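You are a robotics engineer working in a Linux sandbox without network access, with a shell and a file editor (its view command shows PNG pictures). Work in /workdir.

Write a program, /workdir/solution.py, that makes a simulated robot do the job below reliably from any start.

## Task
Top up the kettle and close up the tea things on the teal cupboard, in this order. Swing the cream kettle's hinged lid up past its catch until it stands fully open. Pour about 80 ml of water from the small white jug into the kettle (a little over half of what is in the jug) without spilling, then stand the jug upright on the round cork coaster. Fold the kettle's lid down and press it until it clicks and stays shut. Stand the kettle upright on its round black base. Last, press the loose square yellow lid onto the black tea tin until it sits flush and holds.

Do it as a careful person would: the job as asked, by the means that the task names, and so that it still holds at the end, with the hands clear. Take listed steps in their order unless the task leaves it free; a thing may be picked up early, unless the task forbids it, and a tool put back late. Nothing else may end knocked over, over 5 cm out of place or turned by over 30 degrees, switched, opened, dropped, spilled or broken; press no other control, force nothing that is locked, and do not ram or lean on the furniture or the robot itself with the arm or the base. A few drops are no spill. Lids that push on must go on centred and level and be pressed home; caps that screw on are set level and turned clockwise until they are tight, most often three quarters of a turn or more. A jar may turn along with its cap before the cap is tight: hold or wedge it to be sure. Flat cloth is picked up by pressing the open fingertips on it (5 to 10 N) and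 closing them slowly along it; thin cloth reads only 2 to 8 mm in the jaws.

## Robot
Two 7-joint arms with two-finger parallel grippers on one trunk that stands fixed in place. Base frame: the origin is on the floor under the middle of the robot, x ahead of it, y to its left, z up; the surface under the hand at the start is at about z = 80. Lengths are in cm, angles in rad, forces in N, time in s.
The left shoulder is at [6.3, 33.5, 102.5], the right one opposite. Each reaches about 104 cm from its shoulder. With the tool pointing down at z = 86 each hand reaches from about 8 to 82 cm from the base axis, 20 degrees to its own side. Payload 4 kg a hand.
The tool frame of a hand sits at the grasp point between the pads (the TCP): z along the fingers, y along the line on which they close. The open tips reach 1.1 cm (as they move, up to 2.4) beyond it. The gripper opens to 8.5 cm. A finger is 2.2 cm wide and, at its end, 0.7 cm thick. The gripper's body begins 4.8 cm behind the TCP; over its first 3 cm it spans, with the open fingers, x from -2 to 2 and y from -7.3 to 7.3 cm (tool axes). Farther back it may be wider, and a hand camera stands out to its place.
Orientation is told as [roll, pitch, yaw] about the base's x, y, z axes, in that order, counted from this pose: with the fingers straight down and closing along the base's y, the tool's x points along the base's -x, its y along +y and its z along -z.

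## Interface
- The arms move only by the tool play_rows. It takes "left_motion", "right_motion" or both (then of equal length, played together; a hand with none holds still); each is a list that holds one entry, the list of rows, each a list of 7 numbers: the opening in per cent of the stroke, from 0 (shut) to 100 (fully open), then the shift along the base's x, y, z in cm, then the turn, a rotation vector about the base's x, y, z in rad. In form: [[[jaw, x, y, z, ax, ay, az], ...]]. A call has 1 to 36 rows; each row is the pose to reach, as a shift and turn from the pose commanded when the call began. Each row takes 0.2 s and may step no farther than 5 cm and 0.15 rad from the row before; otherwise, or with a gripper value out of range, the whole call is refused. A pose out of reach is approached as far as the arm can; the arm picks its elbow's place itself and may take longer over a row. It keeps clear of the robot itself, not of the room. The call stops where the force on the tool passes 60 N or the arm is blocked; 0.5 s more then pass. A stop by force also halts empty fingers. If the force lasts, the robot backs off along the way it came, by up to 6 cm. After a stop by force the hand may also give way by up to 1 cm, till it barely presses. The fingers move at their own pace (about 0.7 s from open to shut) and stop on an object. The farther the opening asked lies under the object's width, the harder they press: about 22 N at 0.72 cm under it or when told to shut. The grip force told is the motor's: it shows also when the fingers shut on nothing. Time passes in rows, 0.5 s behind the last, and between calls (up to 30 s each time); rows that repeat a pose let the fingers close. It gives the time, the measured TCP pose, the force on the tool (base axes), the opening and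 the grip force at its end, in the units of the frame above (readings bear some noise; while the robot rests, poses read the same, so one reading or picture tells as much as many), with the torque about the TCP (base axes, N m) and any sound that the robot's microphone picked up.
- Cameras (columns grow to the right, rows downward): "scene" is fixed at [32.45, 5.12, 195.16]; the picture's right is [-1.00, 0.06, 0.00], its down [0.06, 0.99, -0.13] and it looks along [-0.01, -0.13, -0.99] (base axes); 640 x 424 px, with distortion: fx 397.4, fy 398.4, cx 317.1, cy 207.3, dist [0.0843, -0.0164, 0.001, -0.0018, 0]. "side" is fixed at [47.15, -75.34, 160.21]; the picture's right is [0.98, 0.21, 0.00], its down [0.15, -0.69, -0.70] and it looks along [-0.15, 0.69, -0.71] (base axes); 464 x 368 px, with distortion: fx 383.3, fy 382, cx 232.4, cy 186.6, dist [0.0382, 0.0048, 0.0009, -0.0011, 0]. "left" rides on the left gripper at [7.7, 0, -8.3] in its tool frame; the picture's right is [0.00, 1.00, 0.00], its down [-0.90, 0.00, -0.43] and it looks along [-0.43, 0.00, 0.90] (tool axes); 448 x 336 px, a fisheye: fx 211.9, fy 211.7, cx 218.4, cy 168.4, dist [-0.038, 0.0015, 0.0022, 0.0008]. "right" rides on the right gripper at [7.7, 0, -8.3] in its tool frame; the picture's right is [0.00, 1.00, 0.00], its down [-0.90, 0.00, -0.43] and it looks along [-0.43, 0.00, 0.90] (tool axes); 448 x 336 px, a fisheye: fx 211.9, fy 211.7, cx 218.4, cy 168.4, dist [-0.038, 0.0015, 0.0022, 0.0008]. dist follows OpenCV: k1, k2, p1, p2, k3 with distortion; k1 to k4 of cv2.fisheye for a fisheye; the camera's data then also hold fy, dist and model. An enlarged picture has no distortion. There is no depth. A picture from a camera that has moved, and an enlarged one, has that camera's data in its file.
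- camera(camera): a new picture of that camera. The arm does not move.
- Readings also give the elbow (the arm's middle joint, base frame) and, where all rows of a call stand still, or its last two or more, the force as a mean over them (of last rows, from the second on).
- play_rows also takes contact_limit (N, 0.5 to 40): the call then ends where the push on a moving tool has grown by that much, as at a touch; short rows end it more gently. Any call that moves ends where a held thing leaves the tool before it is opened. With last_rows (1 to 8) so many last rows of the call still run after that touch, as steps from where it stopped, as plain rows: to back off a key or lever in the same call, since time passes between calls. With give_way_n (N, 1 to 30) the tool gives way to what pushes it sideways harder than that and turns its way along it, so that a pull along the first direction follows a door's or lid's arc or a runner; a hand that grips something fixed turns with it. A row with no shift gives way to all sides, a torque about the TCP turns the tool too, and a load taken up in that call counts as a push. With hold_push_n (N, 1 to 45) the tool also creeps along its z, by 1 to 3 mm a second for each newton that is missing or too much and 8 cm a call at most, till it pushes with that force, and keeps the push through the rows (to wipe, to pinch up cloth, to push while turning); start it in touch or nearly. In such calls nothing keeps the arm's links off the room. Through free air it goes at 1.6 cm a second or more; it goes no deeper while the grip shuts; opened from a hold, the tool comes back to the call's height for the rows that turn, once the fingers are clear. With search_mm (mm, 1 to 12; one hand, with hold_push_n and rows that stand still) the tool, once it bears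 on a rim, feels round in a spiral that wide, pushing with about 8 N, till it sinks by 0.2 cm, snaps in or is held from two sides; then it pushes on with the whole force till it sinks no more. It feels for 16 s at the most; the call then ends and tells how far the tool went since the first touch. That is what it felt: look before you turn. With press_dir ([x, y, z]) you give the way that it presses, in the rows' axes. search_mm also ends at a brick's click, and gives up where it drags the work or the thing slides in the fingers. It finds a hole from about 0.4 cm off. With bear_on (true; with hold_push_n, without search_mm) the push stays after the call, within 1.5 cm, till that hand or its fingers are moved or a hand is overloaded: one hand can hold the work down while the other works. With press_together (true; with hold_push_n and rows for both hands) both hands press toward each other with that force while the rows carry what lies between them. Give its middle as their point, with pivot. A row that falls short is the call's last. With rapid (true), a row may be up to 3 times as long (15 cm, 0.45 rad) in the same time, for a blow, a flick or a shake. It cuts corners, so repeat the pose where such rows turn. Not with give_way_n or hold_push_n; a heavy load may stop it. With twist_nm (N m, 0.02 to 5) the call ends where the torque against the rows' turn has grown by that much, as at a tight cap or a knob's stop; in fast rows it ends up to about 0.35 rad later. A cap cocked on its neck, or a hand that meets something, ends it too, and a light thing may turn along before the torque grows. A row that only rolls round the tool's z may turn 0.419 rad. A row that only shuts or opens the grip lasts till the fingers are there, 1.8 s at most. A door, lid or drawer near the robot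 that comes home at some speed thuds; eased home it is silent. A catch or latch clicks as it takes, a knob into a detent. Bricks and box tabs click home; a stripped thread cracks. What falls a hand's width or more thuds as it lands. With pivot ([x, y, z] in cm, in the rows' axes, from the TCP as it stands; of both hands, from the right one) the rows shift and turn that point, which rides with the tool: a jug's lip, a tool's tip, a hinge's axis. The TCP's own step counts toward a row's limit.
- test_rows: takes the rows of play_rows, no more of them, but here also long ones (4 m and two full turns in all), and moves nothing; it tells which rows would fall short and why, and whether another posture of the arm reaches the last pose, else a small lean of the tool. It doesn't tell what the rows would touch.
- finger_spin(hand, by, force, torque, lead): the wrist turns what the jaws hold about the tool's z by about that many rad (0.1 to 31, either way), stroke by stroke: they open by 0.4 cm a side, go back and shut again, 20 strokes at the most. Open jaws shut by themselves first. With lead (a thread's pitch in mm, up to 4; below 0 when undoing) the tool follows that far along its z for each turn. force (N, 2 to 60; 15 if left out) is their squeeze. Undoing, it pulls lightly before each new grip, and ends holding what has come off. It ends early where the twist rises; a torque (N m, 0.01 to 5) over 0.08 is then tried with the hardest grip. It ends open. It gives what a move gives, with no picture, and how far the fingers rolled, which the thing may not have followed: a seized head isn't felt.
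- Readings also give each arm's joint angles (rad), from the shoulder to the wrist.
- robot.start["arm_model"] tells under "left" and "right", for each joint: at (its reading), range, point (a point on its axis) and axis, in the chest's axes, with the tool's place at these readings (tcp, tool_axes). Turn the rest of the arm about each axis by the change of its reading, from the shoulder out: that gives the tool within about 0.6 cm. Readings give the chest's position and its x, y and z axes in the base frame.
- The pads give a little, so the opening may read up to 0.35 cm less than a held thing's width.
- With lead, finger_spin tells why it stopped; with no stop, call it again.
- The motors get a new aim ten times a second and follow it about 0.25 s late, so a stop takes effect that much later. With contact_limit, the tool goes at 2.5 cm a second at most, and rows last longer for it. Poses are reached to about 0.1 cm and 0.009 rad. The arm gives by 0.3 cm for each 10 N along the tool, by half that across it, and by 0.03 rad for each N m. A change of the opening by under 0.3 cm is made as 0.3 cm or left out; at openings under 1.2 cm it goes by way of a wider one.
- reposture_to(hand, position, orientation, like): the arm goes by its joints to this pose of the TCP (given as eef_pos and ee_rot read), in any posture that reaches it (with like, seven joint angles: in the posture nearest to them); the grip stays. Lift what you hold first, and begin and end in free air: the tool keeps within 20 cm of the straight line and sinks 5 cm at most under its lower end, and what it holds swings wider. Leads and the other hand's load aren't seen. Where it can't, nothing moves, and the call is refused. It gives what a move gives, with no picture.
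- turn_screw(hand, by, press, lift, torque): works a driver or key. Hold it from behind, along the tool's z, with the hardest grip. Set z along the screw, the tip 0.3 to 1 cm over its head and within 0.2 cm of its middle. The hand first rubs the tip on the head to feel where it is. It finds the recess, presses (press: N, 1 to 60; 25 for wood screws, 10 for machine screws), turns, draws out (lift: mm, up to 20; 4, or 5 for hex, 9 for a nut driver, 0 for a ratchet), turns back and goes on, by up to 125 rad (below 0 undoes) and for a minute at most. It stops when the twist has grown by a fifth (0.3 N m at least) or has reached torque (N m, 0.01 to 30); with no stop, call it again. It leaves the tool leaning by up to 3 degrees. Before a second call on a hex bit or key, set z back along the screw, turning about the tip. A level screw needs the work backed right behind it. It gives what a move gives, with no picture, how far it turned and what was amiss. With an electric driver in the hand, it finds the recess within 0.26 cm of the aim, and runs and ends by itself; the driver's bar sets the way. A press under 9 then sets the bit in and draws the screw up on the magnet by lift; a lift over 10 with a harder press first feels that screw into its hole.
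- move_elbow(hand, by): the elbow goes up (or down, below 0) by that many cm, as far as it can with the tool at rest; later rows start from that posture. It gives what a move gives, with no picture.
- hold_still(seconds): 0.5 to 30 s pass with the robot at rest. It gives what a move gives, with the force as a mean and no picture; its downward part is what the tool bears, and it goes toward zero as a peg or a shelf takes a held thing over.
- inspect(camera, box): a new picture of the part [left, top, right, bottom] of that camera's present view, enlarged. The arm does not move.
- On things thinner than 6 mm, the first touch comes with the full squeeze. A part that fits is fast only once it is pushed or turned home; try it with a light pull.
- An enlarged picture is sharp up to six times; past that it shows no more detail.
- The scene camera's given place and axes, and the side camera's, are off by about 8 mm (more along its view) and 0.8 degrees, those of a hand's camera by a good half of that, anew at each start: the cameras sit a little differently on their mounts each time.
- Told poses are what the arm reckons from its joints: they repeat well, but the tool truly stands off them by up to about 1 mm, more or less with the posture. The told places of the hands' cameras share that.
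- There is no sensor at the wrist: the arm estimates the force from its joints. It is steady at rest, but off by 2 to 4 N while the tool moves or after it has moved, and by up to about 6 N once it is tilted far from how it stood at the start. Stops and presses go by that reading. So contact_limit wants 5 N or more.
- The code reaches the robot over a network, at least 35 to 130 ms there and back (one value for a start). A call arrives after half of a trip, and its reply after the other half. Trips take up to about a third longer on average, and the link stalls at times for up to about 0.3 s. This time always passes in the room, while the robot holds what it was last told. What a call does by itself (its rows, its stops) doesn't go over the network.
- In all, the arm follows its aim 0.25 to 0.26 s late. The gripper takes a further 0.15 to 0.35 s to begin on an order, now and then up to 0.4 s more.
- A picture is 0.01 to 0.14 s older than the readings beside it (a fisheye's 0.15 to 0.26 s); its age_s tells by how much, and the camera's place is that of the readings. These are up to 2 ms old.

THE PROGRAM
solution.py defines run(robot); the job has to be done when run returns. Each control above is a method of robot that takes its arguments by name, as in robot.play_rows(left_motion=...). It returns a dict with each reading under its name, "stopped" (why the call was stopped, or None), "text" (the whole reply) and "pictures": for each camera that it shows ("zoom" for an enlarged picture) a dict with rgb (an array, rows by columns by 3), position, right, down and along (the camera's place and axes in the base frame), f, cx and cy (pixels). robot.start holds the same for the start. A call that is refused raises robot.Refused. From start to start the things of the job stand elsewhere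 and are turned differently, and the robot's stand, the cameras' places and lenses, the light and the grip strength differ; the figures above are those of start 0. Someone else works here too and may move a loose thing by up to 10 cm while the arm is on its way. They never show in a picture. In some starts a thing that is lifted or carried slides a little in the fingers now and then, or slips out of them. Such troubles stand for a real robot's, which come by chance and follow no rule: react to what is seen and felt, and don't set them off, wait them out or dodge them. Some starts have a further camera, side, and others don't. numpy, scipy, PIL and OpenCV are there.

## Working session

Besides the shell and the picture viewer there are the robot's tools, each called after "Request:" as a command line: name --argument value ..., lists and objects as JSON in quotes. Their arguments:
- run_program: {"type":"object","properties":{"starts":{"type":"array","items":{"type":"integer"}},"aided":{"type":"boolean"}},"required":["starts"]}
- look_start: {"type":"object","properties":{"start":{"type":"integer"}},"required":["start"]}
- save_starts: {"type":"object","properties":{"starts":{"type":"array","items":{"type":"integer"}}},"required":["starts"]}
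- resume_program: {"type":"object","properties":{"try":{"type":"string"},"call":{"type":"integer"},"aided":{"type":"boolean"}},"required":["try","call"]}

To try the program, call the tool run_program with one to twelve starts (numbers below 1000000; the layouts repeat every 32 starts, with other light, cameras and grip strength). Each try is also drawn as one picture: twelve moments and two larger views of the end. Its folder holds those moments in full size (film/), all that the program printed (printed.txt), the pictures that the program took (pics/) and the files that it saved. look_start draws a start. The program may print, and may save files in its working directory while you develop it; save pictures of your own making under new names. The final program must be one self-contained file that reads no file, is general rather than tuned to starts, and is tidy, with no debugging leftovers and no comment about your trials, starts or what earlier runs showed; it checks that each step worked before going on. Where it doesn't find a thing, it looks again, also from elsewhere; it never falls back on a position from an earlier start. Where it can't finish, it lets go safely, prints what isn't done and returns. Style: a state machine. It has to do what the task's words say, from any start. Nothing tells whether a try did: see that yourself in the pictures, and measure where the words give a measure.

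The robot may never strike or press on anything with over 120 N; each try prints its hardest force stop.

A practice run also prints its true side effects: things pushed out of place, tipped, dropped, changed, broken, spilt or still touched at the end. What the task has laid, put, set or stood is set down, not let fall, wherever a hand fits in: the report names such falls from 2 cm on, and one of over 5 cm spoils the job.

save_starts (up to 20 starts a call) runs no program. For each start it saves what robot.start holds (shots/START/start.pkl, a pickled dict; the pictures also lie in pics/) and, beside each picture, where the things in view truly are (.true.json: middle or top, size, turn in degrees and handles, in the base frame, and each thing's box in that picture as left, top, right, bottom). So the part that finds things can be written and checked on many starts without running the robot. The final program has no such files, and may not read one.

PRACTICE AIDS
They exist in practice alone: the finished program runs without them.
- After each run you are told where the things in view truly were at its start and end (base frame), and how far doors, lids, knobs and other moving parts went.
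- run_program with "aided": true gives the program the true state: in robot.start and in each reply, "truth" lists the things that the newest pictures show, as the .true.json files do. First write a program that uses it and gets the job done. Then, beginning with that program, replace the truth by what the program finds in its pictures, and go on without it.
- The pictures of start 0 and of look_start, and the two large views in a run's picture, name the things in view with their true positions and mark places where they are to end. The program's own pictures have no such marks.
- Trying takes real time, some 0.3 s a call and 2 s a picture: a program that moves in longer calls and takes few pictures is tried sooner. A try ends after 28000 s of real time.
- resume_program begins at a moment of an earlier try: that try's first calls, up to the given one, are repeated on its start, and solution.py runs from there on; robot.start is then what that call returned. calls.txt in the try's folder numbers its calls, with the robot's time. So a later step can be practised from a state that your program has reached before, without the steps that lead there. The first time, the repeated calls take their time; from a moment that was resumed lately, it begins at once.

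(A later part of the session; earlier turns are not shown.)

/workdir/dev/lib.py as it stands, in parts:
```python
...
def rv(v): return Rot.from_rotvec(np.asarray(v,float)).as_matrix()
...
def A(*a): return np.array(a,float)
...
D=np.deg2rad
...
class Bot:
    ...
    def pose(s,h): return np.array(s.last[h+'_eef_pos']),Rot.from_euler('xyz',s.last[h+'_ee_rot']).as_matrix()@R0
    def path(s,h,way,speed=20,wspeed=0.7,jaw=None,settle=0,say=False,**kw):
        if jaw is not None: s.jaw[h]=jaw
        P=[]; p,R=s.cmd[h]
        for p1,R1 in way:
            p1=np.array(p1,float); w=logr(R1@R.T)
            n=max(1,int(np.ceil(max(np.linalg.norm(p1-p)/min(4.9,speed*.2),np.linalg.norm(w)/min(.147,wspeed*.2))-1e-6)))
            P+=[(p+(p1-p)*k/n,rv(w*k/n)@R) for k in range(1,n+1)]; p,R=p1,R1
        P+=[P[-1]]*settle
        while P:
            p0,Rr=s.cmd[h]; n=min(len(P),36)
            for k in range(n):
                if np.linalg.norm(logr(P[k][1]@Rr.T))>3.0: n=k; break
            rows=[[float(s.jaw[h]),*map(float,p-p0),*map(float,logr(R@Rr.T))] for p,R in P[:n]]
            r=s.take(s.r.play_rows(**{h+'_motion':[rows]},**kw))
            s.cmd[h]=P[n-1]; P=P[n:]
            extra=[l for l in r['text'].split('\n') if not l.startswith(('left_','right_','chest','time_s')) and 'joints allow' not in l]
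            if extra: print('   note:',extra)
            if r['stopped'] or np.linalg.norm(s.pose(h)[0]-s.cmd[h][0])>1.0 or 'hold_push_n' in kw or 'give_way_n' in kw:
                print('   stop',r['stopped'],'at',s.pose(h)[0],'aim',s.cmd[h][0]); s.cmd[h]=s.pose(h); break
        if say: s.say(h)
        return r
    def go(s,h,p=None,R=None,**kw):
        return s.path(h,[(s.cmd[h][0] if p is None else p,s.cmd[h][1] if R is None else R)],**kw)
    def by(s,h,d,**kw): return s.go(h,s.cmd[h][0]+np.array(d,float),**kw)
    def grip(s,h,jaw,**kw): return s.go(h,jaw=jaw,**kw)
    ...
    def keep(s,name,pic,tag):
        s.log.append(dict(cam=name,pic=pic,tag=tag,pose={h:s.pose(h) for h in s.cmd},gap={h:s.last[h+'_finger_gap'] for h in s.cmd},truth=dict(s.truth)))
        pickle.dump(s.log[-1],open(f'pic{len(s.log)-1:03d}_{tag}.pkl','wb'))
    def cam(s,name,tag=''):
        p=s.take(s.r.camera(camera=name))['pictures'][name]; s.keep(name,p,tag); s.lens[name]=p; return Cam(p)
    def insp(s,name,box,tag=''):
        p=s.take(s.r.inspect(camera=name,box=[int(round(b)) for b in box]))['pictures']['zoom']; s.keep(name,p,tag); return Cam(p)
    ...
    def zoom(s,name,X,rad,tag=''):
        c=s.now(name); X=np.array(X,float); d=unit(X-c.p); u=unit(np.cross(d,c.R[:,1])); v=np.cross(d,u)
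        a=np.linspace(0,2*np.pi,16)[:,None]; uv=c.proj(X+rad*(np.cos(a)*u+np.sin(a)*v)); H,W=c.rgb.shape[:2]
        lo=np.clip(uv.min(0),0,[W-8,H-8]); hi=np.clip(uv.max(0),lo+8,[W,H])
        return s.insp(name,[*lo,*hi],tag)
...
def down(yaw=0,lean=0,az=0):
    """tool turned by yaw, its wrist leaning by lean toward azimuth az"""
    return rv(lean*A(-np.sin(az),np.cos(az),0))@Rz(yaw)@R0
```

```bash
cd /workdir; grep -v "hardest press" runs/009_start0/printed.txt | cut -c1-200; grep -n "hardest" runs/009_start0/printed.txt | head -3; cat runs/009_start0/calls.txt | cut -c1-200 | head -40; ls runs/009_start0/pics
```

```text
{'name': 'kettle lid', 'centre': [32.8, -12.7, 105.6], 'handles': [[30.7, -12.6, 107.6]], 'moves': 'turns', 'axis': [-0.06, -1.0, 0.0], 'pivot': [32.0, -12.6, 99.9], 'now': 82.0, 'shut_open': [0.0, 82
at left t 21.1 p [50.57, 3.17, 86.2] r [0.0, -0.522, 0.053] F [-1.2, 0.3, 0.2] M [-0.22, -0.21, 0.17] gap 3.89 gf 0.1 q [0.866, 0.574, 0.084, 1.904, 0.866, 0.456, 1.536]
    jug [55.1, 3.4, 85.0] 0 -177.0 [80.0, 90.0]
grip left t 23.2 p [50.57, 3.17, 86.2] r [0.0, -0.522, 0.053] F [-1.3, 0.3, 0.2] M [-0.24, -0.19, 0.14] gap 1.24 gf 21.8 q [0.866, 0.574, 0.084, 1.904, 0.864, 0.456, 1.536]
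    jug [55.1, 3.4, 85.0] 0 -177.0 [80.0, 90.0]
up left t 26.4 p [50.57, 3.15, 90.19] r [0.0, -0.524, 0.052] F [-1.0, 1.7, -1.9] M [-0.23, -0.42, -0.21] gap 1.24 gf 21.2 q [0.812, 0.501, 0.003, 1.862, 0.787, 0.562, 1.649]
    jug [55.0, 3.4, 86.6] 34 -177.0 [79.2, 94.0]
shaken left t 32.3 p [50.6, 3.09, 90.19] r [-0.004, -0.522, 0.052] F [-1.4, -1.5, -1.3] M [-0.12, -0.34, 0.16] gap 1.24 gf 22.0 q [0.794, 0.501, -0.016, 1.861, 0.794, 0.565, 1.646]
    jug [55.0, 3.3, 86.6] 34 -178.0 [79.2, 94.0]
35 left t 36.1 p [50.58, 3.15, 90.31] r [0.003, 0.084, 0.052] F [-0.3, 0.9, 1.8] M [-0.24, 0.04, 0.01] gap 1.24 gf 21.8 q [0.367, 0.744, -0.368, 1.29, 0.208, 1.218, 2.358]
    jug [53.7, 3.3, 86.6] 36 -177.0 [79.2, 94.1]
off left t 43.4 p [44.5, 2.85, 96.61] r [-0.002, -0.526, 0.054] F [-1.3, -0.6, -0.9] M [-0.04, -0.17, -0.03] gap 3.84 gf 0.1 q [0.89, 0.328, -0.047, 1.89, 0.693, 0.74, 1.677]
    jug [55.2, 3.4, 85.0] 0 -177.0 [80.0, 90.0]
at left t 49.1 p [56.97, 3.49, 87.5] r [0.002, 0.002, 0.049] F [0.8, 2.4, 0.4] M [-0.41, 0.06, 0.03] gap 8.51 gf 0.1 q [0.346, 0.843, -0.37, 1.183, 0.298, 1.169, 2.375]
    jug [55.2, 3.4, 85.0] 0 -177.0 [80.0, 90.0]
grip left t 51.2 p [56.97, 3.54, 87.51] r [0.002, 0.002, 0.049] F [-0.3, 1.7, 1.0] M [-0.26, -0.02, 0.03] gap 6.65 gf 21.8 q [0.344, 0.843, -0.37, 1.185, 0.298, 1.169, 2.375]
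    jug [55.2, 3.4, 85.0] 0 -177.0 [80.0, 90.0]
up left t 54.4 p [57.0, 3.46, 91.48] r [0.002, 0.002, 0.049] F [0.5, 0.6, -4.1] M [-0.21, 0.13, -0.17] gap 6.65 gf 21.8 q [0.346, 0.806, -0.382, 1.122, 0.286, 1.265, 2.388]
    jug [55.2, 3.4, 89.0] 0 -177.0 [84.0, 94.0]
shaken left t 60.3 p [56.95, 3.52, 91.49] r [0.0, 0.0, 0.05] F [1.0, -0.1, -2.7] M [0.09, 0.08, 0.03] gap 6.65 gf 21.5 q [0.339, 0.805, -0.393, 1.129, 0.293, 1.262, 2.381]
    jug [55.2, 3.4, 89.0] 0 -177.0 [83.9, 94.0]
   stop stopped in row 5 (left hand): the arm was blocked (forearm on something outside); the commanded pose is now the measured one at [56.64  3.48 91.46] aim [56.998  3.494 91.5  ]
35 left t 63.2 p [56.63, 3.48, 91.44] r [0.003, 0.21, 0.043] F [0.4, 2.5, -5.5] M [-0.42, 0.14, 0.0] gap 6.6 gf 20.9 q [0.323, 0.955, -0.422, 0.848, 0.218, 1.56, 2.47]
    jug [54.5, 3.4, 88.9] 3 -177.0 [83.6, 94.3]
off left t 71.0 p [57.0, 3.46, 99.51] r [-0.003, 0.002, 0.054] F [-1.4, 1.9, -1.4] M [-0.4, -0.12, 0.11] gap 8.51 gf 0.0 q [0.342, 0.756, -0.421, 0.96, 0.281, 1.473, 2.402]
    jug [55.8, 3.4, 85.0] 0 -177.0 [80.0, 90.0]
at left t 77.0 p [57.59, 3.48, 87.47] r [0.0, -0.78, 0.054] F [-2.8, 0.7, 1.3] M [-0.36, -0.04, 0.25] gap 8.51 gf 0.2 q [0.977, 0.663, 0.26, 1.915, 1.492, 0.41, 0.904]
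    jug [55.8, 3.4, 85.0] 0 -177.0 [80.0, 90.0]
grip left t 79.2 p [57.59, 3.5, 87.48] r [0.0, -0.78, 0.054] F [-2.9, 0.3, 1.4] M [-0.3, -0.04, 0.3] gap 6.67 gf 21.5 q [0.977, 0.661, 0.26, 1.915, 1.494, 0.41, 0.904]
    jug [55.9, 3.4, 85.0] 0 -177.0 [80.0, 90.0]
up left t 82.5 p [57.64, 3.44, 91.48] r [0.0, -0.78, 0.054] F [-0.5, 1.6, -6.1] M [-0.42, -0.42, -0.18] gap 6.55 gf 18.7 q [0.932, 0.578, 0.194, 1.883, 1.312, 0.471, 1.138]
    jug [55.8, 3.4, 88.7] 2 -177.0 [83.4, 93.9]
shaken left t 88.5 p [57.59, 3.45, 91.47] r [0.0, -0.78, 0.054] F [-1.1, 2.3, -4.1] M [-0.23, -0.43, -0.14] gap 6.55 gf 18.9 q [0.955, 0.578, 0.225, 1.885, 1.299, 0.457, 1.147]
    jug [55.8, 3.4, 88.7] 2 -177.0 [83.4, 93.9]
35 left t 92.3 p [57.6, 3.45, 91.48] r [-0.002, -0.174, 0.052] F [-0.8, 1.1, -4.6] M [-0.35, -0.14, -0.07] gap 6.16 gf 21.4 q [0.332, 0.728, -0.443, 1.312, 0.464, 1.056, 2.224]
    jug [54.0, 3.3, 88.7] 13 -177.0 [82.5, 94.8]
   stop None at [58.06  3.54 89.12] aim [57.598  3.494 87.5  ]
   stop None at [48.6   3.   94.34] aim [49.124  3.05  95.985]
off left t 100.1 p [48.6, 3.0, 94.34] r [-0.002, -0.785, 0.047] F [-0.6, 0.0, -3.6] M [0.01, -0.41, 0.09] gap 8.51 gf 0.1 q [1.152, 0.433, 0.232, 2.037, 1.243, 0.579, 1.084]
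    jug [58.7, 3.4, 85.0] 0 -177.0 [80.0, 90.0]
22:   note: ['the left forearm leant on something, up to 82 N', 'hardest press of base, trunk or arm so far: 50 N', 'stops so far: 1', 'stopped in row 5 (left hand): the arm was blocked (forearm on something outside); the commanded pose is now the measured one']
26:   note: ['hardest press of base, trunk or arm so far: 50 N', 'stops so far: 1']
27:   note: ['hardest press of base, trunk or arm so far: 50 N', 'stops so far: 1']
1 1.4 s play_rows
2 2.7 s play_rows
3 4.9 s play_rows
4 8.5 s play_rows
5 11.3 s play_rows
6 12.2 s play_rows
7 12.3 s camera
8 14.9 s play_rows
9 17.2 s play_rows
10 19.6 s play_rows
11 21.1 s hold_still
12 21.2 s inspect
13 23.2 s play_rows
14 23.2 s inspect
15 23.3 s camera
16 24.8 s play_rows
17 26.4 s hold_still
18 26.4 s inspect
19 27.6 s play_rows
20 28.8 s play_rows
21 32.3 s hold_still
22 32.4 s inspect
23 34.5 s play_rows
24 36.1 s hold_still
25 36.1 s inspect
26 36.2 s camera
27 38.3 s play_rows
28 40.3 s play_rows
29 42.2 s play_rows
30 43.4 s play_rows
31 43.5 s inspect
32 45.2 s play_rows
33 47.6 s play_rows
34 49.1 s hold_still
35 49.2 s inspect
36 51.2 s play_rows
37 51.2 s inspect
38 51.2 s camera
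39 52.8 s play_rows
40 54.4 s hold_still
000_left.json
000_left.png
000_right.json
000_right.png
000_scene.json
000_scene.png
000_side.json
000_side.png
008_side.json
008_side.png
015_zoom.json
015_zoom.png
017_zoom.json
017_zoom.png
018_left.json
018_left.png
022_zoom.json
022_zoom.png
027_zoom.json
027_zoom.png
030_zoom.json
030_zoom.png
031_left.json
031_left.png
038_zoom.json
038_zoom.png
043_zoom.json
043_zoom.png
045_zoom.json
045_zoom.png
046_left.json
046_left.png
050_zoom.json
050_zoom.png
055_zoom.json
055_zoom.png
058_zoom.json
058_zoom.png
059_left.json
059_left.png
065_zoom.json
065_zoom.png
070_zoom.json
070_zoom.png
073_zoom.json
073_zoom.png
074_left.json
074_left.png
077_zoom.json
077_zoom.png
082_zoom.json
082_zoom.png
086_zoom.json
086_zoom.png
087_left.json
087_left.png
093_zoom.json
093_zoom.png
```

View /workdir/runs/009_start0/film.png

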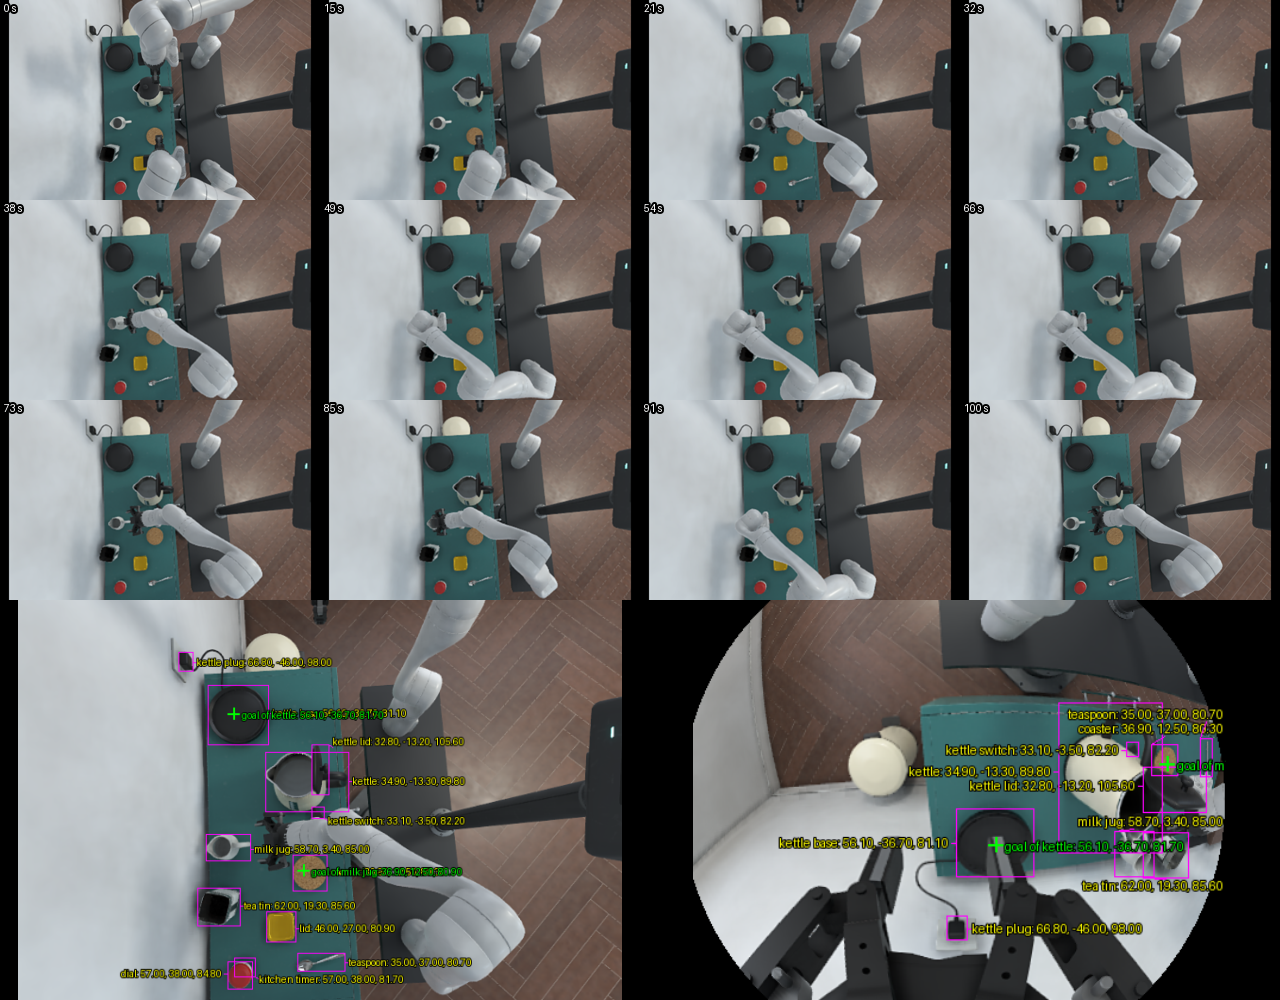

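```bash
cd /workdir; sed -i "s/and 'joints allow' not in l\]/and 'joints allow' not in l and 'so far' not in l]/" dev/lib.py; cat > solution.py <<'E'
import sys; sys.path.insert(0,'/workdir/dev')
from lib import *
def run(robot):
    b=Bot(robot); T=b.truth; Z=A(0,0,1); h='left'; b.cam('side')
    def fr():
        y=D(T['milk jug']['yaw']); U=A(np.cos(y),np.sin(y),0); V=np.cross(Z,U); J=A(*T['milk jug']['centre'][:2],80)-1.8*U
        return y,U,V,J
    def st(tag):
        b.zoom('side',J+7*Z,12); j=T['milk jug']; L=b.last; print(tag,'gap',L[h+'_finger_gap'],'gf',L[h+'_gripper_force'],'jug',j['centre'],j['tilt'],j['yaw'],j['foot_top_z'])
    y,U,V,J=fr(); R=down(y+np.pi); p=J+7.5*Z
    b.go(h,p+10*Z,R,jaw=100); b.go(h,p,speed=8); b.grip(h,0,settle=4); b.by(h,[0,0,2]); b.go(h,A(47,8,89.5),down(D(90)),speed=10); b.by(h,[0,0,-2],speed=4); b.grip(h,100,settle=4); b.by(h,[0,0,8]); J=A(47,8,80); st('moved')
    for (u,z,lean,op) in [(0,9.8,0,100),(0,9.3,0,100),(0,8.8,0,100),(0,8.3,0,100),(0,5.6,0,100),(6.6,7.0,0,40),(5.6,8.5,0,40)]:
        y,U,V,J=fr(); print(u,z,lean)
        R=down(y+np.pi,D(lean),y); a=R[:,2]; p=J+u*U+z*Z
        b.go(h,p-8*a,R,jaw=op); b.go(h,p,speed=8,settle=1); b.grip(h,0,settle=4)
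        b.by(h,[0,0,4],speed=6,settle=2); st('  up')
        if u==0:
            b.go(h,R=rv(-V*D(35))@R,wspeed=.5,settle=4); st('  35'); b.go(h,R=R,wspeed=.5,settle=2); st('  0')
        b.by(h,[0,0,-4],speed=5); b.grip(h,op,settle=4); b.go(h,p-8*a); st('  off')
E
```

```text
(no output)
```

Request:
resume_program --try "009_start0" --call 8 --aided true

```text
start 0: the program ran to its end; ended at 137 s after 93 calls; force stops 0; side effects: spilled 83 ml or g; something was spilt; picture: runs/010_start0/film.png
truly, at the start (base frame, cm): kettle lid middle [37.8, -13.0, 99.9], turned to -0.0 degrees (shut 0.0, open 82.0); milk jug middle [55.1, 3.4, 85.0], turned -177.0 degrees; kettle middle [35.0, -12.8, 89.8], turned 177.0 degrees; coaster middle [36.9, 12.5, 80.3], turned 20.0 degrees; electric kettle base top [56.1, -36.7, 81.7], turned -62.0 degrees; tea tin middle [62.0, 19.3, 85.6], turned 75.0 degrees; lid middle [46.0, 27.0, 80.9], turned 0.0 degrees; kettle switch middle [33.1, -3.0, 82.2], turned to -0.0 degrees (shut 0.0, open 14.0)
truly, at the end (base frame, cm): kettle lid middle [32.8, -12.7, 105.6], turned to 82.0 degrees (shut 0.0, open 82.0); milk jug middle [40.3, 8.1, 85.0], turned -84.0 degrees; kettle middle [35.0, -12.8, 89.8], turned 177.0 degrees; coaster middle [32.4, 11.6, 80.3], turned 12.0 degrees; electric kettle base top [56.1, -36.7, 81.7], turned -62.0 degrees; tea tin middle [62.0, 19.3, 85.6], turned 75.0 degrees; kettle switch middle [33.1, -3.0, 82.2], turned to 0.0 degrees (shut 0.0, open 14.0); lid middle [46.0, 27.0, 80.9], turned 0.0 degrees; teaspoon middle [35.0, 37.0, 80.7], turned 10.0 degrees; dial middle [57.0, 38.0, 84.8], turned to 0.0 degrees (shut 0.0, open 355.0); kitchen timer middle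 [57.0, 38.0, 81.7], turned -90.0 degrees; kettle plug middle [66.8, -46.0, 98.0], turned -90.0 degrees
truly, parts that move: kettle lid turns from 0 (shut) to 82 (open) degrees: -0 at the start, -0 to 82 on the way, 82 at the end; kettle switch turns from 0 (shut) to 14 (open) degrees: -0 at the start, -0 to -0 on the way, 0 at the end; dial turns from 0 (shut) to 355 (open) degrees: 0 at the start, 0 to 0 on the way, 0 at the end
moved gap 8.51 gf 0.0 jug [47.0, 6.2, 85.0] 0 -90.0 [80.0, 90.0]
0 9.8 0
  up gap 6.21 gf 21.5 jug [47.0, 6.2, 89.0] 0 -90.0 [84.0, 94.0]
  35 gap 6.21 gf 21.7 jug [47.0, 6.0, 89.1] 4 -90.0 [83.7, 94.5]
  0 gap 6.21 gf 22.0 jug [47.0, 7.3, 88.7] 13 -90.0 [82.6, 94.8]
  off gap 8.51 gf 0.1 jug [46.8, 8.6, 85.0] 0 -91.0 [80.0, 90.0]
0 9.3 0
  up gap 6.16 gf 22.1 jug [46.7, 8.6, 89.0] 0 -91.0 [84.0, 94.0]
  35 gap 6.16 gf 21.6 jug [46.8, 8.7, 89.0] 4 -91.0 [83.5, 94.4]
  0 gap 6.16 gf 21.8 jug [46.8, 9.6, 88.7] 11 -91.0 [82.7, 94.7]
  off gap 8.51 gf 0.1 jug [46.7, 10.7, 85.0] 0 -92.0 [80.0, 90.0]
0 8.8 0
  up gap 6.16 gf 21.6 jug [46.7, 10.8, 89.0] 0 -92.0 [84.0, 94.0]
  35 gap 6.16 gf 21.5 jug [46.6, 8.9, 90.6] 35 -91.0 [83.2, 98.0]
  0 gap 6.16 gf 22.5 jug [46.7, 10.7, 89.0] 0 -92.0 [84.0, 94.0]
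  off gap 8.51 gf 0.1 jug [46.7, 10.8, 85.0] 0 -92.0 [80.0, 90.0]
0 8.3 0
  up gap 6.37 gf 21.8 jug [46.7, 10.8, 89.0] 0 -92.0 [84.0, 94.0]
  35 gap 6.05 gf 20.2 jug [46.7, 9.7, 88.5] 3 -91.0 [83.2, 93.8]
  0 gap 6.05 gf 19.5 jug [46.8, 12.4, 87.5] 38 -91.0 [80.0, 95.0]
  off gap 8.51 gf 0.1 jug [44.2, 11.4, 83.0] 78 -52.0 [75.9, 90.1]
0 5.6 0
   stop None at [43.8  12.91 86.76] aim [43.092 12.818 85.6  ]
   note: ['stopped in row 4 (left hand): the held thing left the tool; the commanded pose is now the measured one']
   stop stopped in row 4 (left hand): the held thing left the tool; the commanded pose is now the measured one at [43.03 12.77 89.28] aim [43.8  12.91 90.76]
  up gap 0.76 gf 21.7 jug [40.8, 9.4, 85.4] 6 -85.0 [79.7, 91.1]
  35 gap 0.71 gf 21.7 jug [42.0, 7.8, 86.7] 29 -90.0 [79.0, 94.4]
  0 gap 0.71 gf 22.0 jug [40.8, 9.4, 85.3] 6 -86.0 [79.6, 91.0]
   stop None at [43.61 12.62 86.77] aim [43.03 12.77 85.28]
   stop None at [42.56 12.97 92.15] aim [43.092 12.818 93.6  ]
  off gap 8.49 gf 0.0 jug [40.3, 8.1, 85.0] 0 -84.0 [80.0, 90.0]
6.6 7.0 0
  up gap 1.24 gf 22.0 jug [40.3, 7.5, 86.6] 32 -84.0 [79.3, 93.9]
  off gap 3.45 gf 0.0 jug [40.3, 8.2, 85.0] 0 -84.0 [80.0, 90.0]
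5.6 8.5 0
  up gap 1.24 gf 21.7 jug [40.3, 8.1, 89.0] 1 -84.0 [83.9, 94.0]
  off gap 3.4 gf 0.0 jug [40.3, 8.1, 85.0] 0 -84.0 [80.0, 90.0]
```

```bash
cd /workdir; cat > solution.py <<'E'
import sys; sys.path.insert(0,'/workdir/dev')
from lib import *
def run(robot):
    b=Bot(robot); T=b.truth; Z=A(0,0,1); h='left'; b.cam('side'); J=A(47,8,80)
    def fr():
        y=D(T['milk jug']['yaw']); U=A(np.cos(y),np.sin(y),0); V=np.cross(Z,U); J=A(*T['milk jug']['centre'][:2],80)-1.8*U
        return y,U,V,J
    def st(tag):
        b.zoom('side',J+7*Z,12); j=T['milk jug']; L=b.last; print(tag,'gap',L[h+'_finger_gap'],'gf',L[h+'_gripper_force'],'jug',j['centre'],j['tilt'],j['yaw'],j['foot_top_z'])
    y,U,V,J=fr(); R=down(y+np.pi); p=J+8.8*Z
    b.go(h,p+10*Z,R,jaw=100); b.go(h,p,speed=8); b.grip(h,0,settle=4); b.by(h,[0,0,2]); b.go(h,A(47,8,90.8),down(D(90)),speed=10); b.by(h,[0,0,-2],speed=4); b.grip(h,100,settle=4); b.by(h,[0,0,10]); J=A(47,8,80); st('moved')
    b.go(h,R=down(D(180))); b.go(h,R=down(D(270)))
    for (u,z,lean,op) in [(5.6,8.5,0,40),(5.0,8.5,0,40),(4.6,8.5,0,40),(5.0,9.3,0,40),(5.0,7.7,0,40),(5.6,7.7,0,40),(5.6,8.5,30,40)]:
        y,U,V,J=fr(); print(u,z,lean)
        R=down(y,D(lean),y); a=R[:,2]; p=J+u*U+z*Z
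        b.go(h,p-8*a,R,jaw=op); b.go(h,p,speed=8,settle=1); b.grip(h,0,settle=4)
        b.by(h,[0,0,6],speed=6,settle=2); st('  up'); b.cam(h)
        if T['milk jug']['tilt']<5:
            b.go(h,R=rv(V*D(30))@R,wspeed=.5,settle=4); b.by(h,[0,0,4],speed=20,settle=2); b.by(h,[0,0,-4],speed=20,settle=2); st('  30'); b.go(h,R=R,wspeed=.5,settle=2); st('  0')
        b.by(h,[0,0,-6],speed=5); b.grip(h,op,settle=4); b.go(h,p-8*a); st('  off')
E
```

```text
(no output)
```

Request:
resume_program --try "009_start0" --call 8 --aided true

```text
start 0: the program ran to its end; ended at 125 s after 82 calls; force stops 0; side effects: milk jug tipped; spilled 101 ml or g; something was spilt; picture: runs/011_start0/film.png
truly, at the start (base frame, cm): kettle lid middle [37.8, -13.0, 99.9], turned to -0.0 degrees (shut 0.0, open 82.0); milk jug middle [55.1, 3.4, 85.0], turned -177.0 degrees; kettle middle [35.0, -12.8, 89.8], turned 177.0 degrees; coaster middle [36.9, 12.5, 80.3], turned 20.0 degrees; electric kettle base top [56.1, -36.7, 81.7], turned -62.0 degrees; tea tin middle [62.0, 19.3, 85.6], turned 75.0 degrees; lid middle [46.0, 27.0, 80.9], turned 0.0 degrees; kettle switch middle [33.1, -3.0, 82.2], turned to -0.0 degrees (shut 0.0, open 14.0)
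truly, at the end (base frame, cm): kettle lid middle [32.1, -13.6, 105.6], turned to 81.9 degrees (shut 0.0, open 82.0); milk jug middle [56.4, -5.9, 83.0], turned -24.0 degrees; kettle middle [34.2, -14.2, 89.8], turned 165.0 degrees; coaster middle [36.9, 12.5, 80.3], turned 20.0 degrees; electric kettle base top [56.1, -36.7, 81.7], turned -62.0 degrees; tea tin middle [62.0, 19.3, 85.6], turned 75.0 degrees; kettle switch middle [34.5, -4.2, 82.2], turned to 0.0 degrees (shut 0.0, open 14.0); kettle base middle [56.1, -36.7, 81.1], turned -152.0 degrees; lid middle [46.0, 27.0, 80.9], turned 0.0 degrees; kettle plug middle [66.8, -46.0, 98.0], turned -90.0 degrees; kettle cord middle [62.3, -50.2, 86.3]
truly, parts that move: kettle lid turns from 0 (shut) to 82 (open) degrees: -0 at the start, -0 to 82 on the way, 81.9 at the end; kettle switch turns from 0 (shut) to 14 (open) degrees: -0 at the start, -0 to -0 on the way, 0 at the end; dial turns from 0 (shut) to 355 (open) degrees: 0 at the start, 0 to 0 on the way, 0 at the end
moved gap 8.51 gf 0.1 jug [47.0, 6.2, 85.0] 0 -90.0 [80.0, 90.0]
5.6 8.5 0
  up gap 1.24 gf 22.1 jug [47.0, 5.9, 90.5] 7 -90.0 [84.9, 96.1]
  off gap 3.4 gf 0.0 jug [47.0, 6.1, 85.0] 0 -90.0 [80.0, 90.0]
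5.0 8.5 0
  up gap 1.29 gf 21.3 jug [47.0, 4.7, 90.4] 23 -90.0 [83.6, 97.3]
  off gap 3.4 gf 0.0 jug [46.9, 5.8, 85.0] 0 -89.0 [80.0, 90.0]
4.6 8.5 0
  up gap 1.47 gf 22.1 jug [46.9, 5.1, 90.6] 13 -89.0 [84.4, 96.8]
  off gap 3.4 gf 0.1 jug [46.9, 5.9, 85.0] 0 -89.0 [80.0, 90.0]
5.0 9.3 0
  up gap 1.24 gf 21.6 jug [46.9, 4.1, 90.3] 30 -89.0 [83.1, 97.5]
   stop None at [47.27  2.17 90.77] aim [46.956  2.7   89.3  ]
   stop None at [46.61  3.25 95.83] aim [46.956  2.7   97.3  ]
  off gap 3.4 gf 0.1 jug [46.9, 1.3, 85.0] 0 -93.0 [80.0, 90.1]
5.0 7.7 0
  up gap 1.31 gf 21.1 jug [46.9, 0.5, 90.6] 13 -92.0 [84.4, 96.7]
  off gap 3.45 gf 0.1 jug [46.9, 1.3, 85.0] 0 -92.0 [80.0, 90.0]
5.6 7.7 0
  up gap 1.24 gf 22.2 jug [46.7, -2.0, 86.7] 65 -91.0 [79.3, 94.1]
   stop None at [47.13 -2.72 89.71] aim [46.767 -2.498 87.7  ]
   stop None at [46.44 -2.31 93.73] aim [46.767 -2.498 95.7  ]
  off gap 3.45 gf 0.3 jug [47.1, -3.2, 85.7] 76 -71.0 [78.6, 92.8]
5.6 8.5 30
   note: ['left hand out of reach, approached as far as the arm can: row 4 (row 4: joint 6 at its end (1 is at the shoulder); short by 0.8 cm and 0.052 rad)']
   stop None at [48.8  -8.19 94.91] aim [ 49.639 -10.575  95.428]
  up gap 0.0 gf 15.1 jug [56.4, -5.9, 83.0] 76 -24.0 [75.8, 90.2]
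   note: ['left hand out of reach, approached as far as the arm can: row 2 (row 2: joint 6 at its end (1 is at the shoulder); short by 2.8 cm and 0.0 rad)']
   stop None at [49.11 -9.32 93.02] aim [ 49.639 -10.575  95.428]
  off gap 3.4 gf 0.0 jug [56.4, -5.9, 83.0] 76 -24.0 [75.8, 90.2]
```

```bash
cd /workdir; cat > solution.py <<'E'
import sys; sys.path.insert(0,'/workdir/dev')
from lib import *
def run(robot):
    b=Bot(robot); T=b.truth; Z=A(0,0,1); h='left'; T0=dict(T)
    def turn(y0,y1,p): return [(p,down(y)) for y in np.linspace(y0,y1,4)[1:]]
    def moved():
        for n in ('kettle','milk jug','coaster','tea tin','lid'):
            if n in T and n in T0 and n!=held and np.linalg.norm(A(*T[n]['centre'])-T0[n]['centre'])>.6: print('MOVED',n,T0[n]['centre'],T[n]['centre'],T0[n]['yaw'],T[n]['yaw'],b.last['time_s'])
            if n in T: T0[n]=T[n]
    yaw=0; held=None
    b.go('right',A(30,-45,120))
    for name,off,z in (('milk jug',1.8,8.8),('lid',0,1.5)):
        b.cam(h); moved()
        for k in range(3):
            y=D(T[name]['yaw']); J=A(*T[name]['centre'][:2],80)-off*A(np.cos(y),np.sin(y),0); y1=(y-.3)%np.pi+.3
            b.path(h,turn(yaw,y1,J+(26 if k==0 else 16)*Z),jaw=100,wspeed=.73); yaw=y1; c=A(*T[name]['centre']); b.cam(h); moved()
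            if k and np.linalg.norm(c-T[name]['centre'])<.3: break
        b.go(h,J+z*Z,speed=10,settle=1); b.grip(h,0,settle=4); held=name; out=[]
        for d in ([0,0,3],[0,0,5],[0,0,6],[0,6,0],[0,-6,0],[0,0,6],[0,10,0],[0,-10,0],[0,0,-6],[0,0,-10]):
            r=b.by(h,d,speed=6,settle=1); b.insp(h,[200,200,230,230]) if 0 else b.cam(h); p,R=b.pose(h)
            out.append('%.1f/%d/%.2f'%(T[name]['centre'][2]-p[2],T[name]['tilt'],b.last[h+'_finger_gap'])); moved()
            if r['stopped']: break
        print(name,b.last[h+'_gripper_force'],' '.join(out))
        b.go(h,J+(z+.1)*Z,speed=5,contact_limit=8); b.grip(h,100,settle=4); b.go(h,J+26*Z); b.cam(h); moved(); held=None
E
sed -i "s/        pickle.dump(s.log\[-1\],open(f'pic{len(s.log)-1:03d}_{tag}.pkl','wb'))/        if tag: pickle.dump(s.log[-1],open(f'pic{len(s.log)-1:03d}_{tag}.pkl','wb'))/" dev/lib.py
```

```text
(no output)
```

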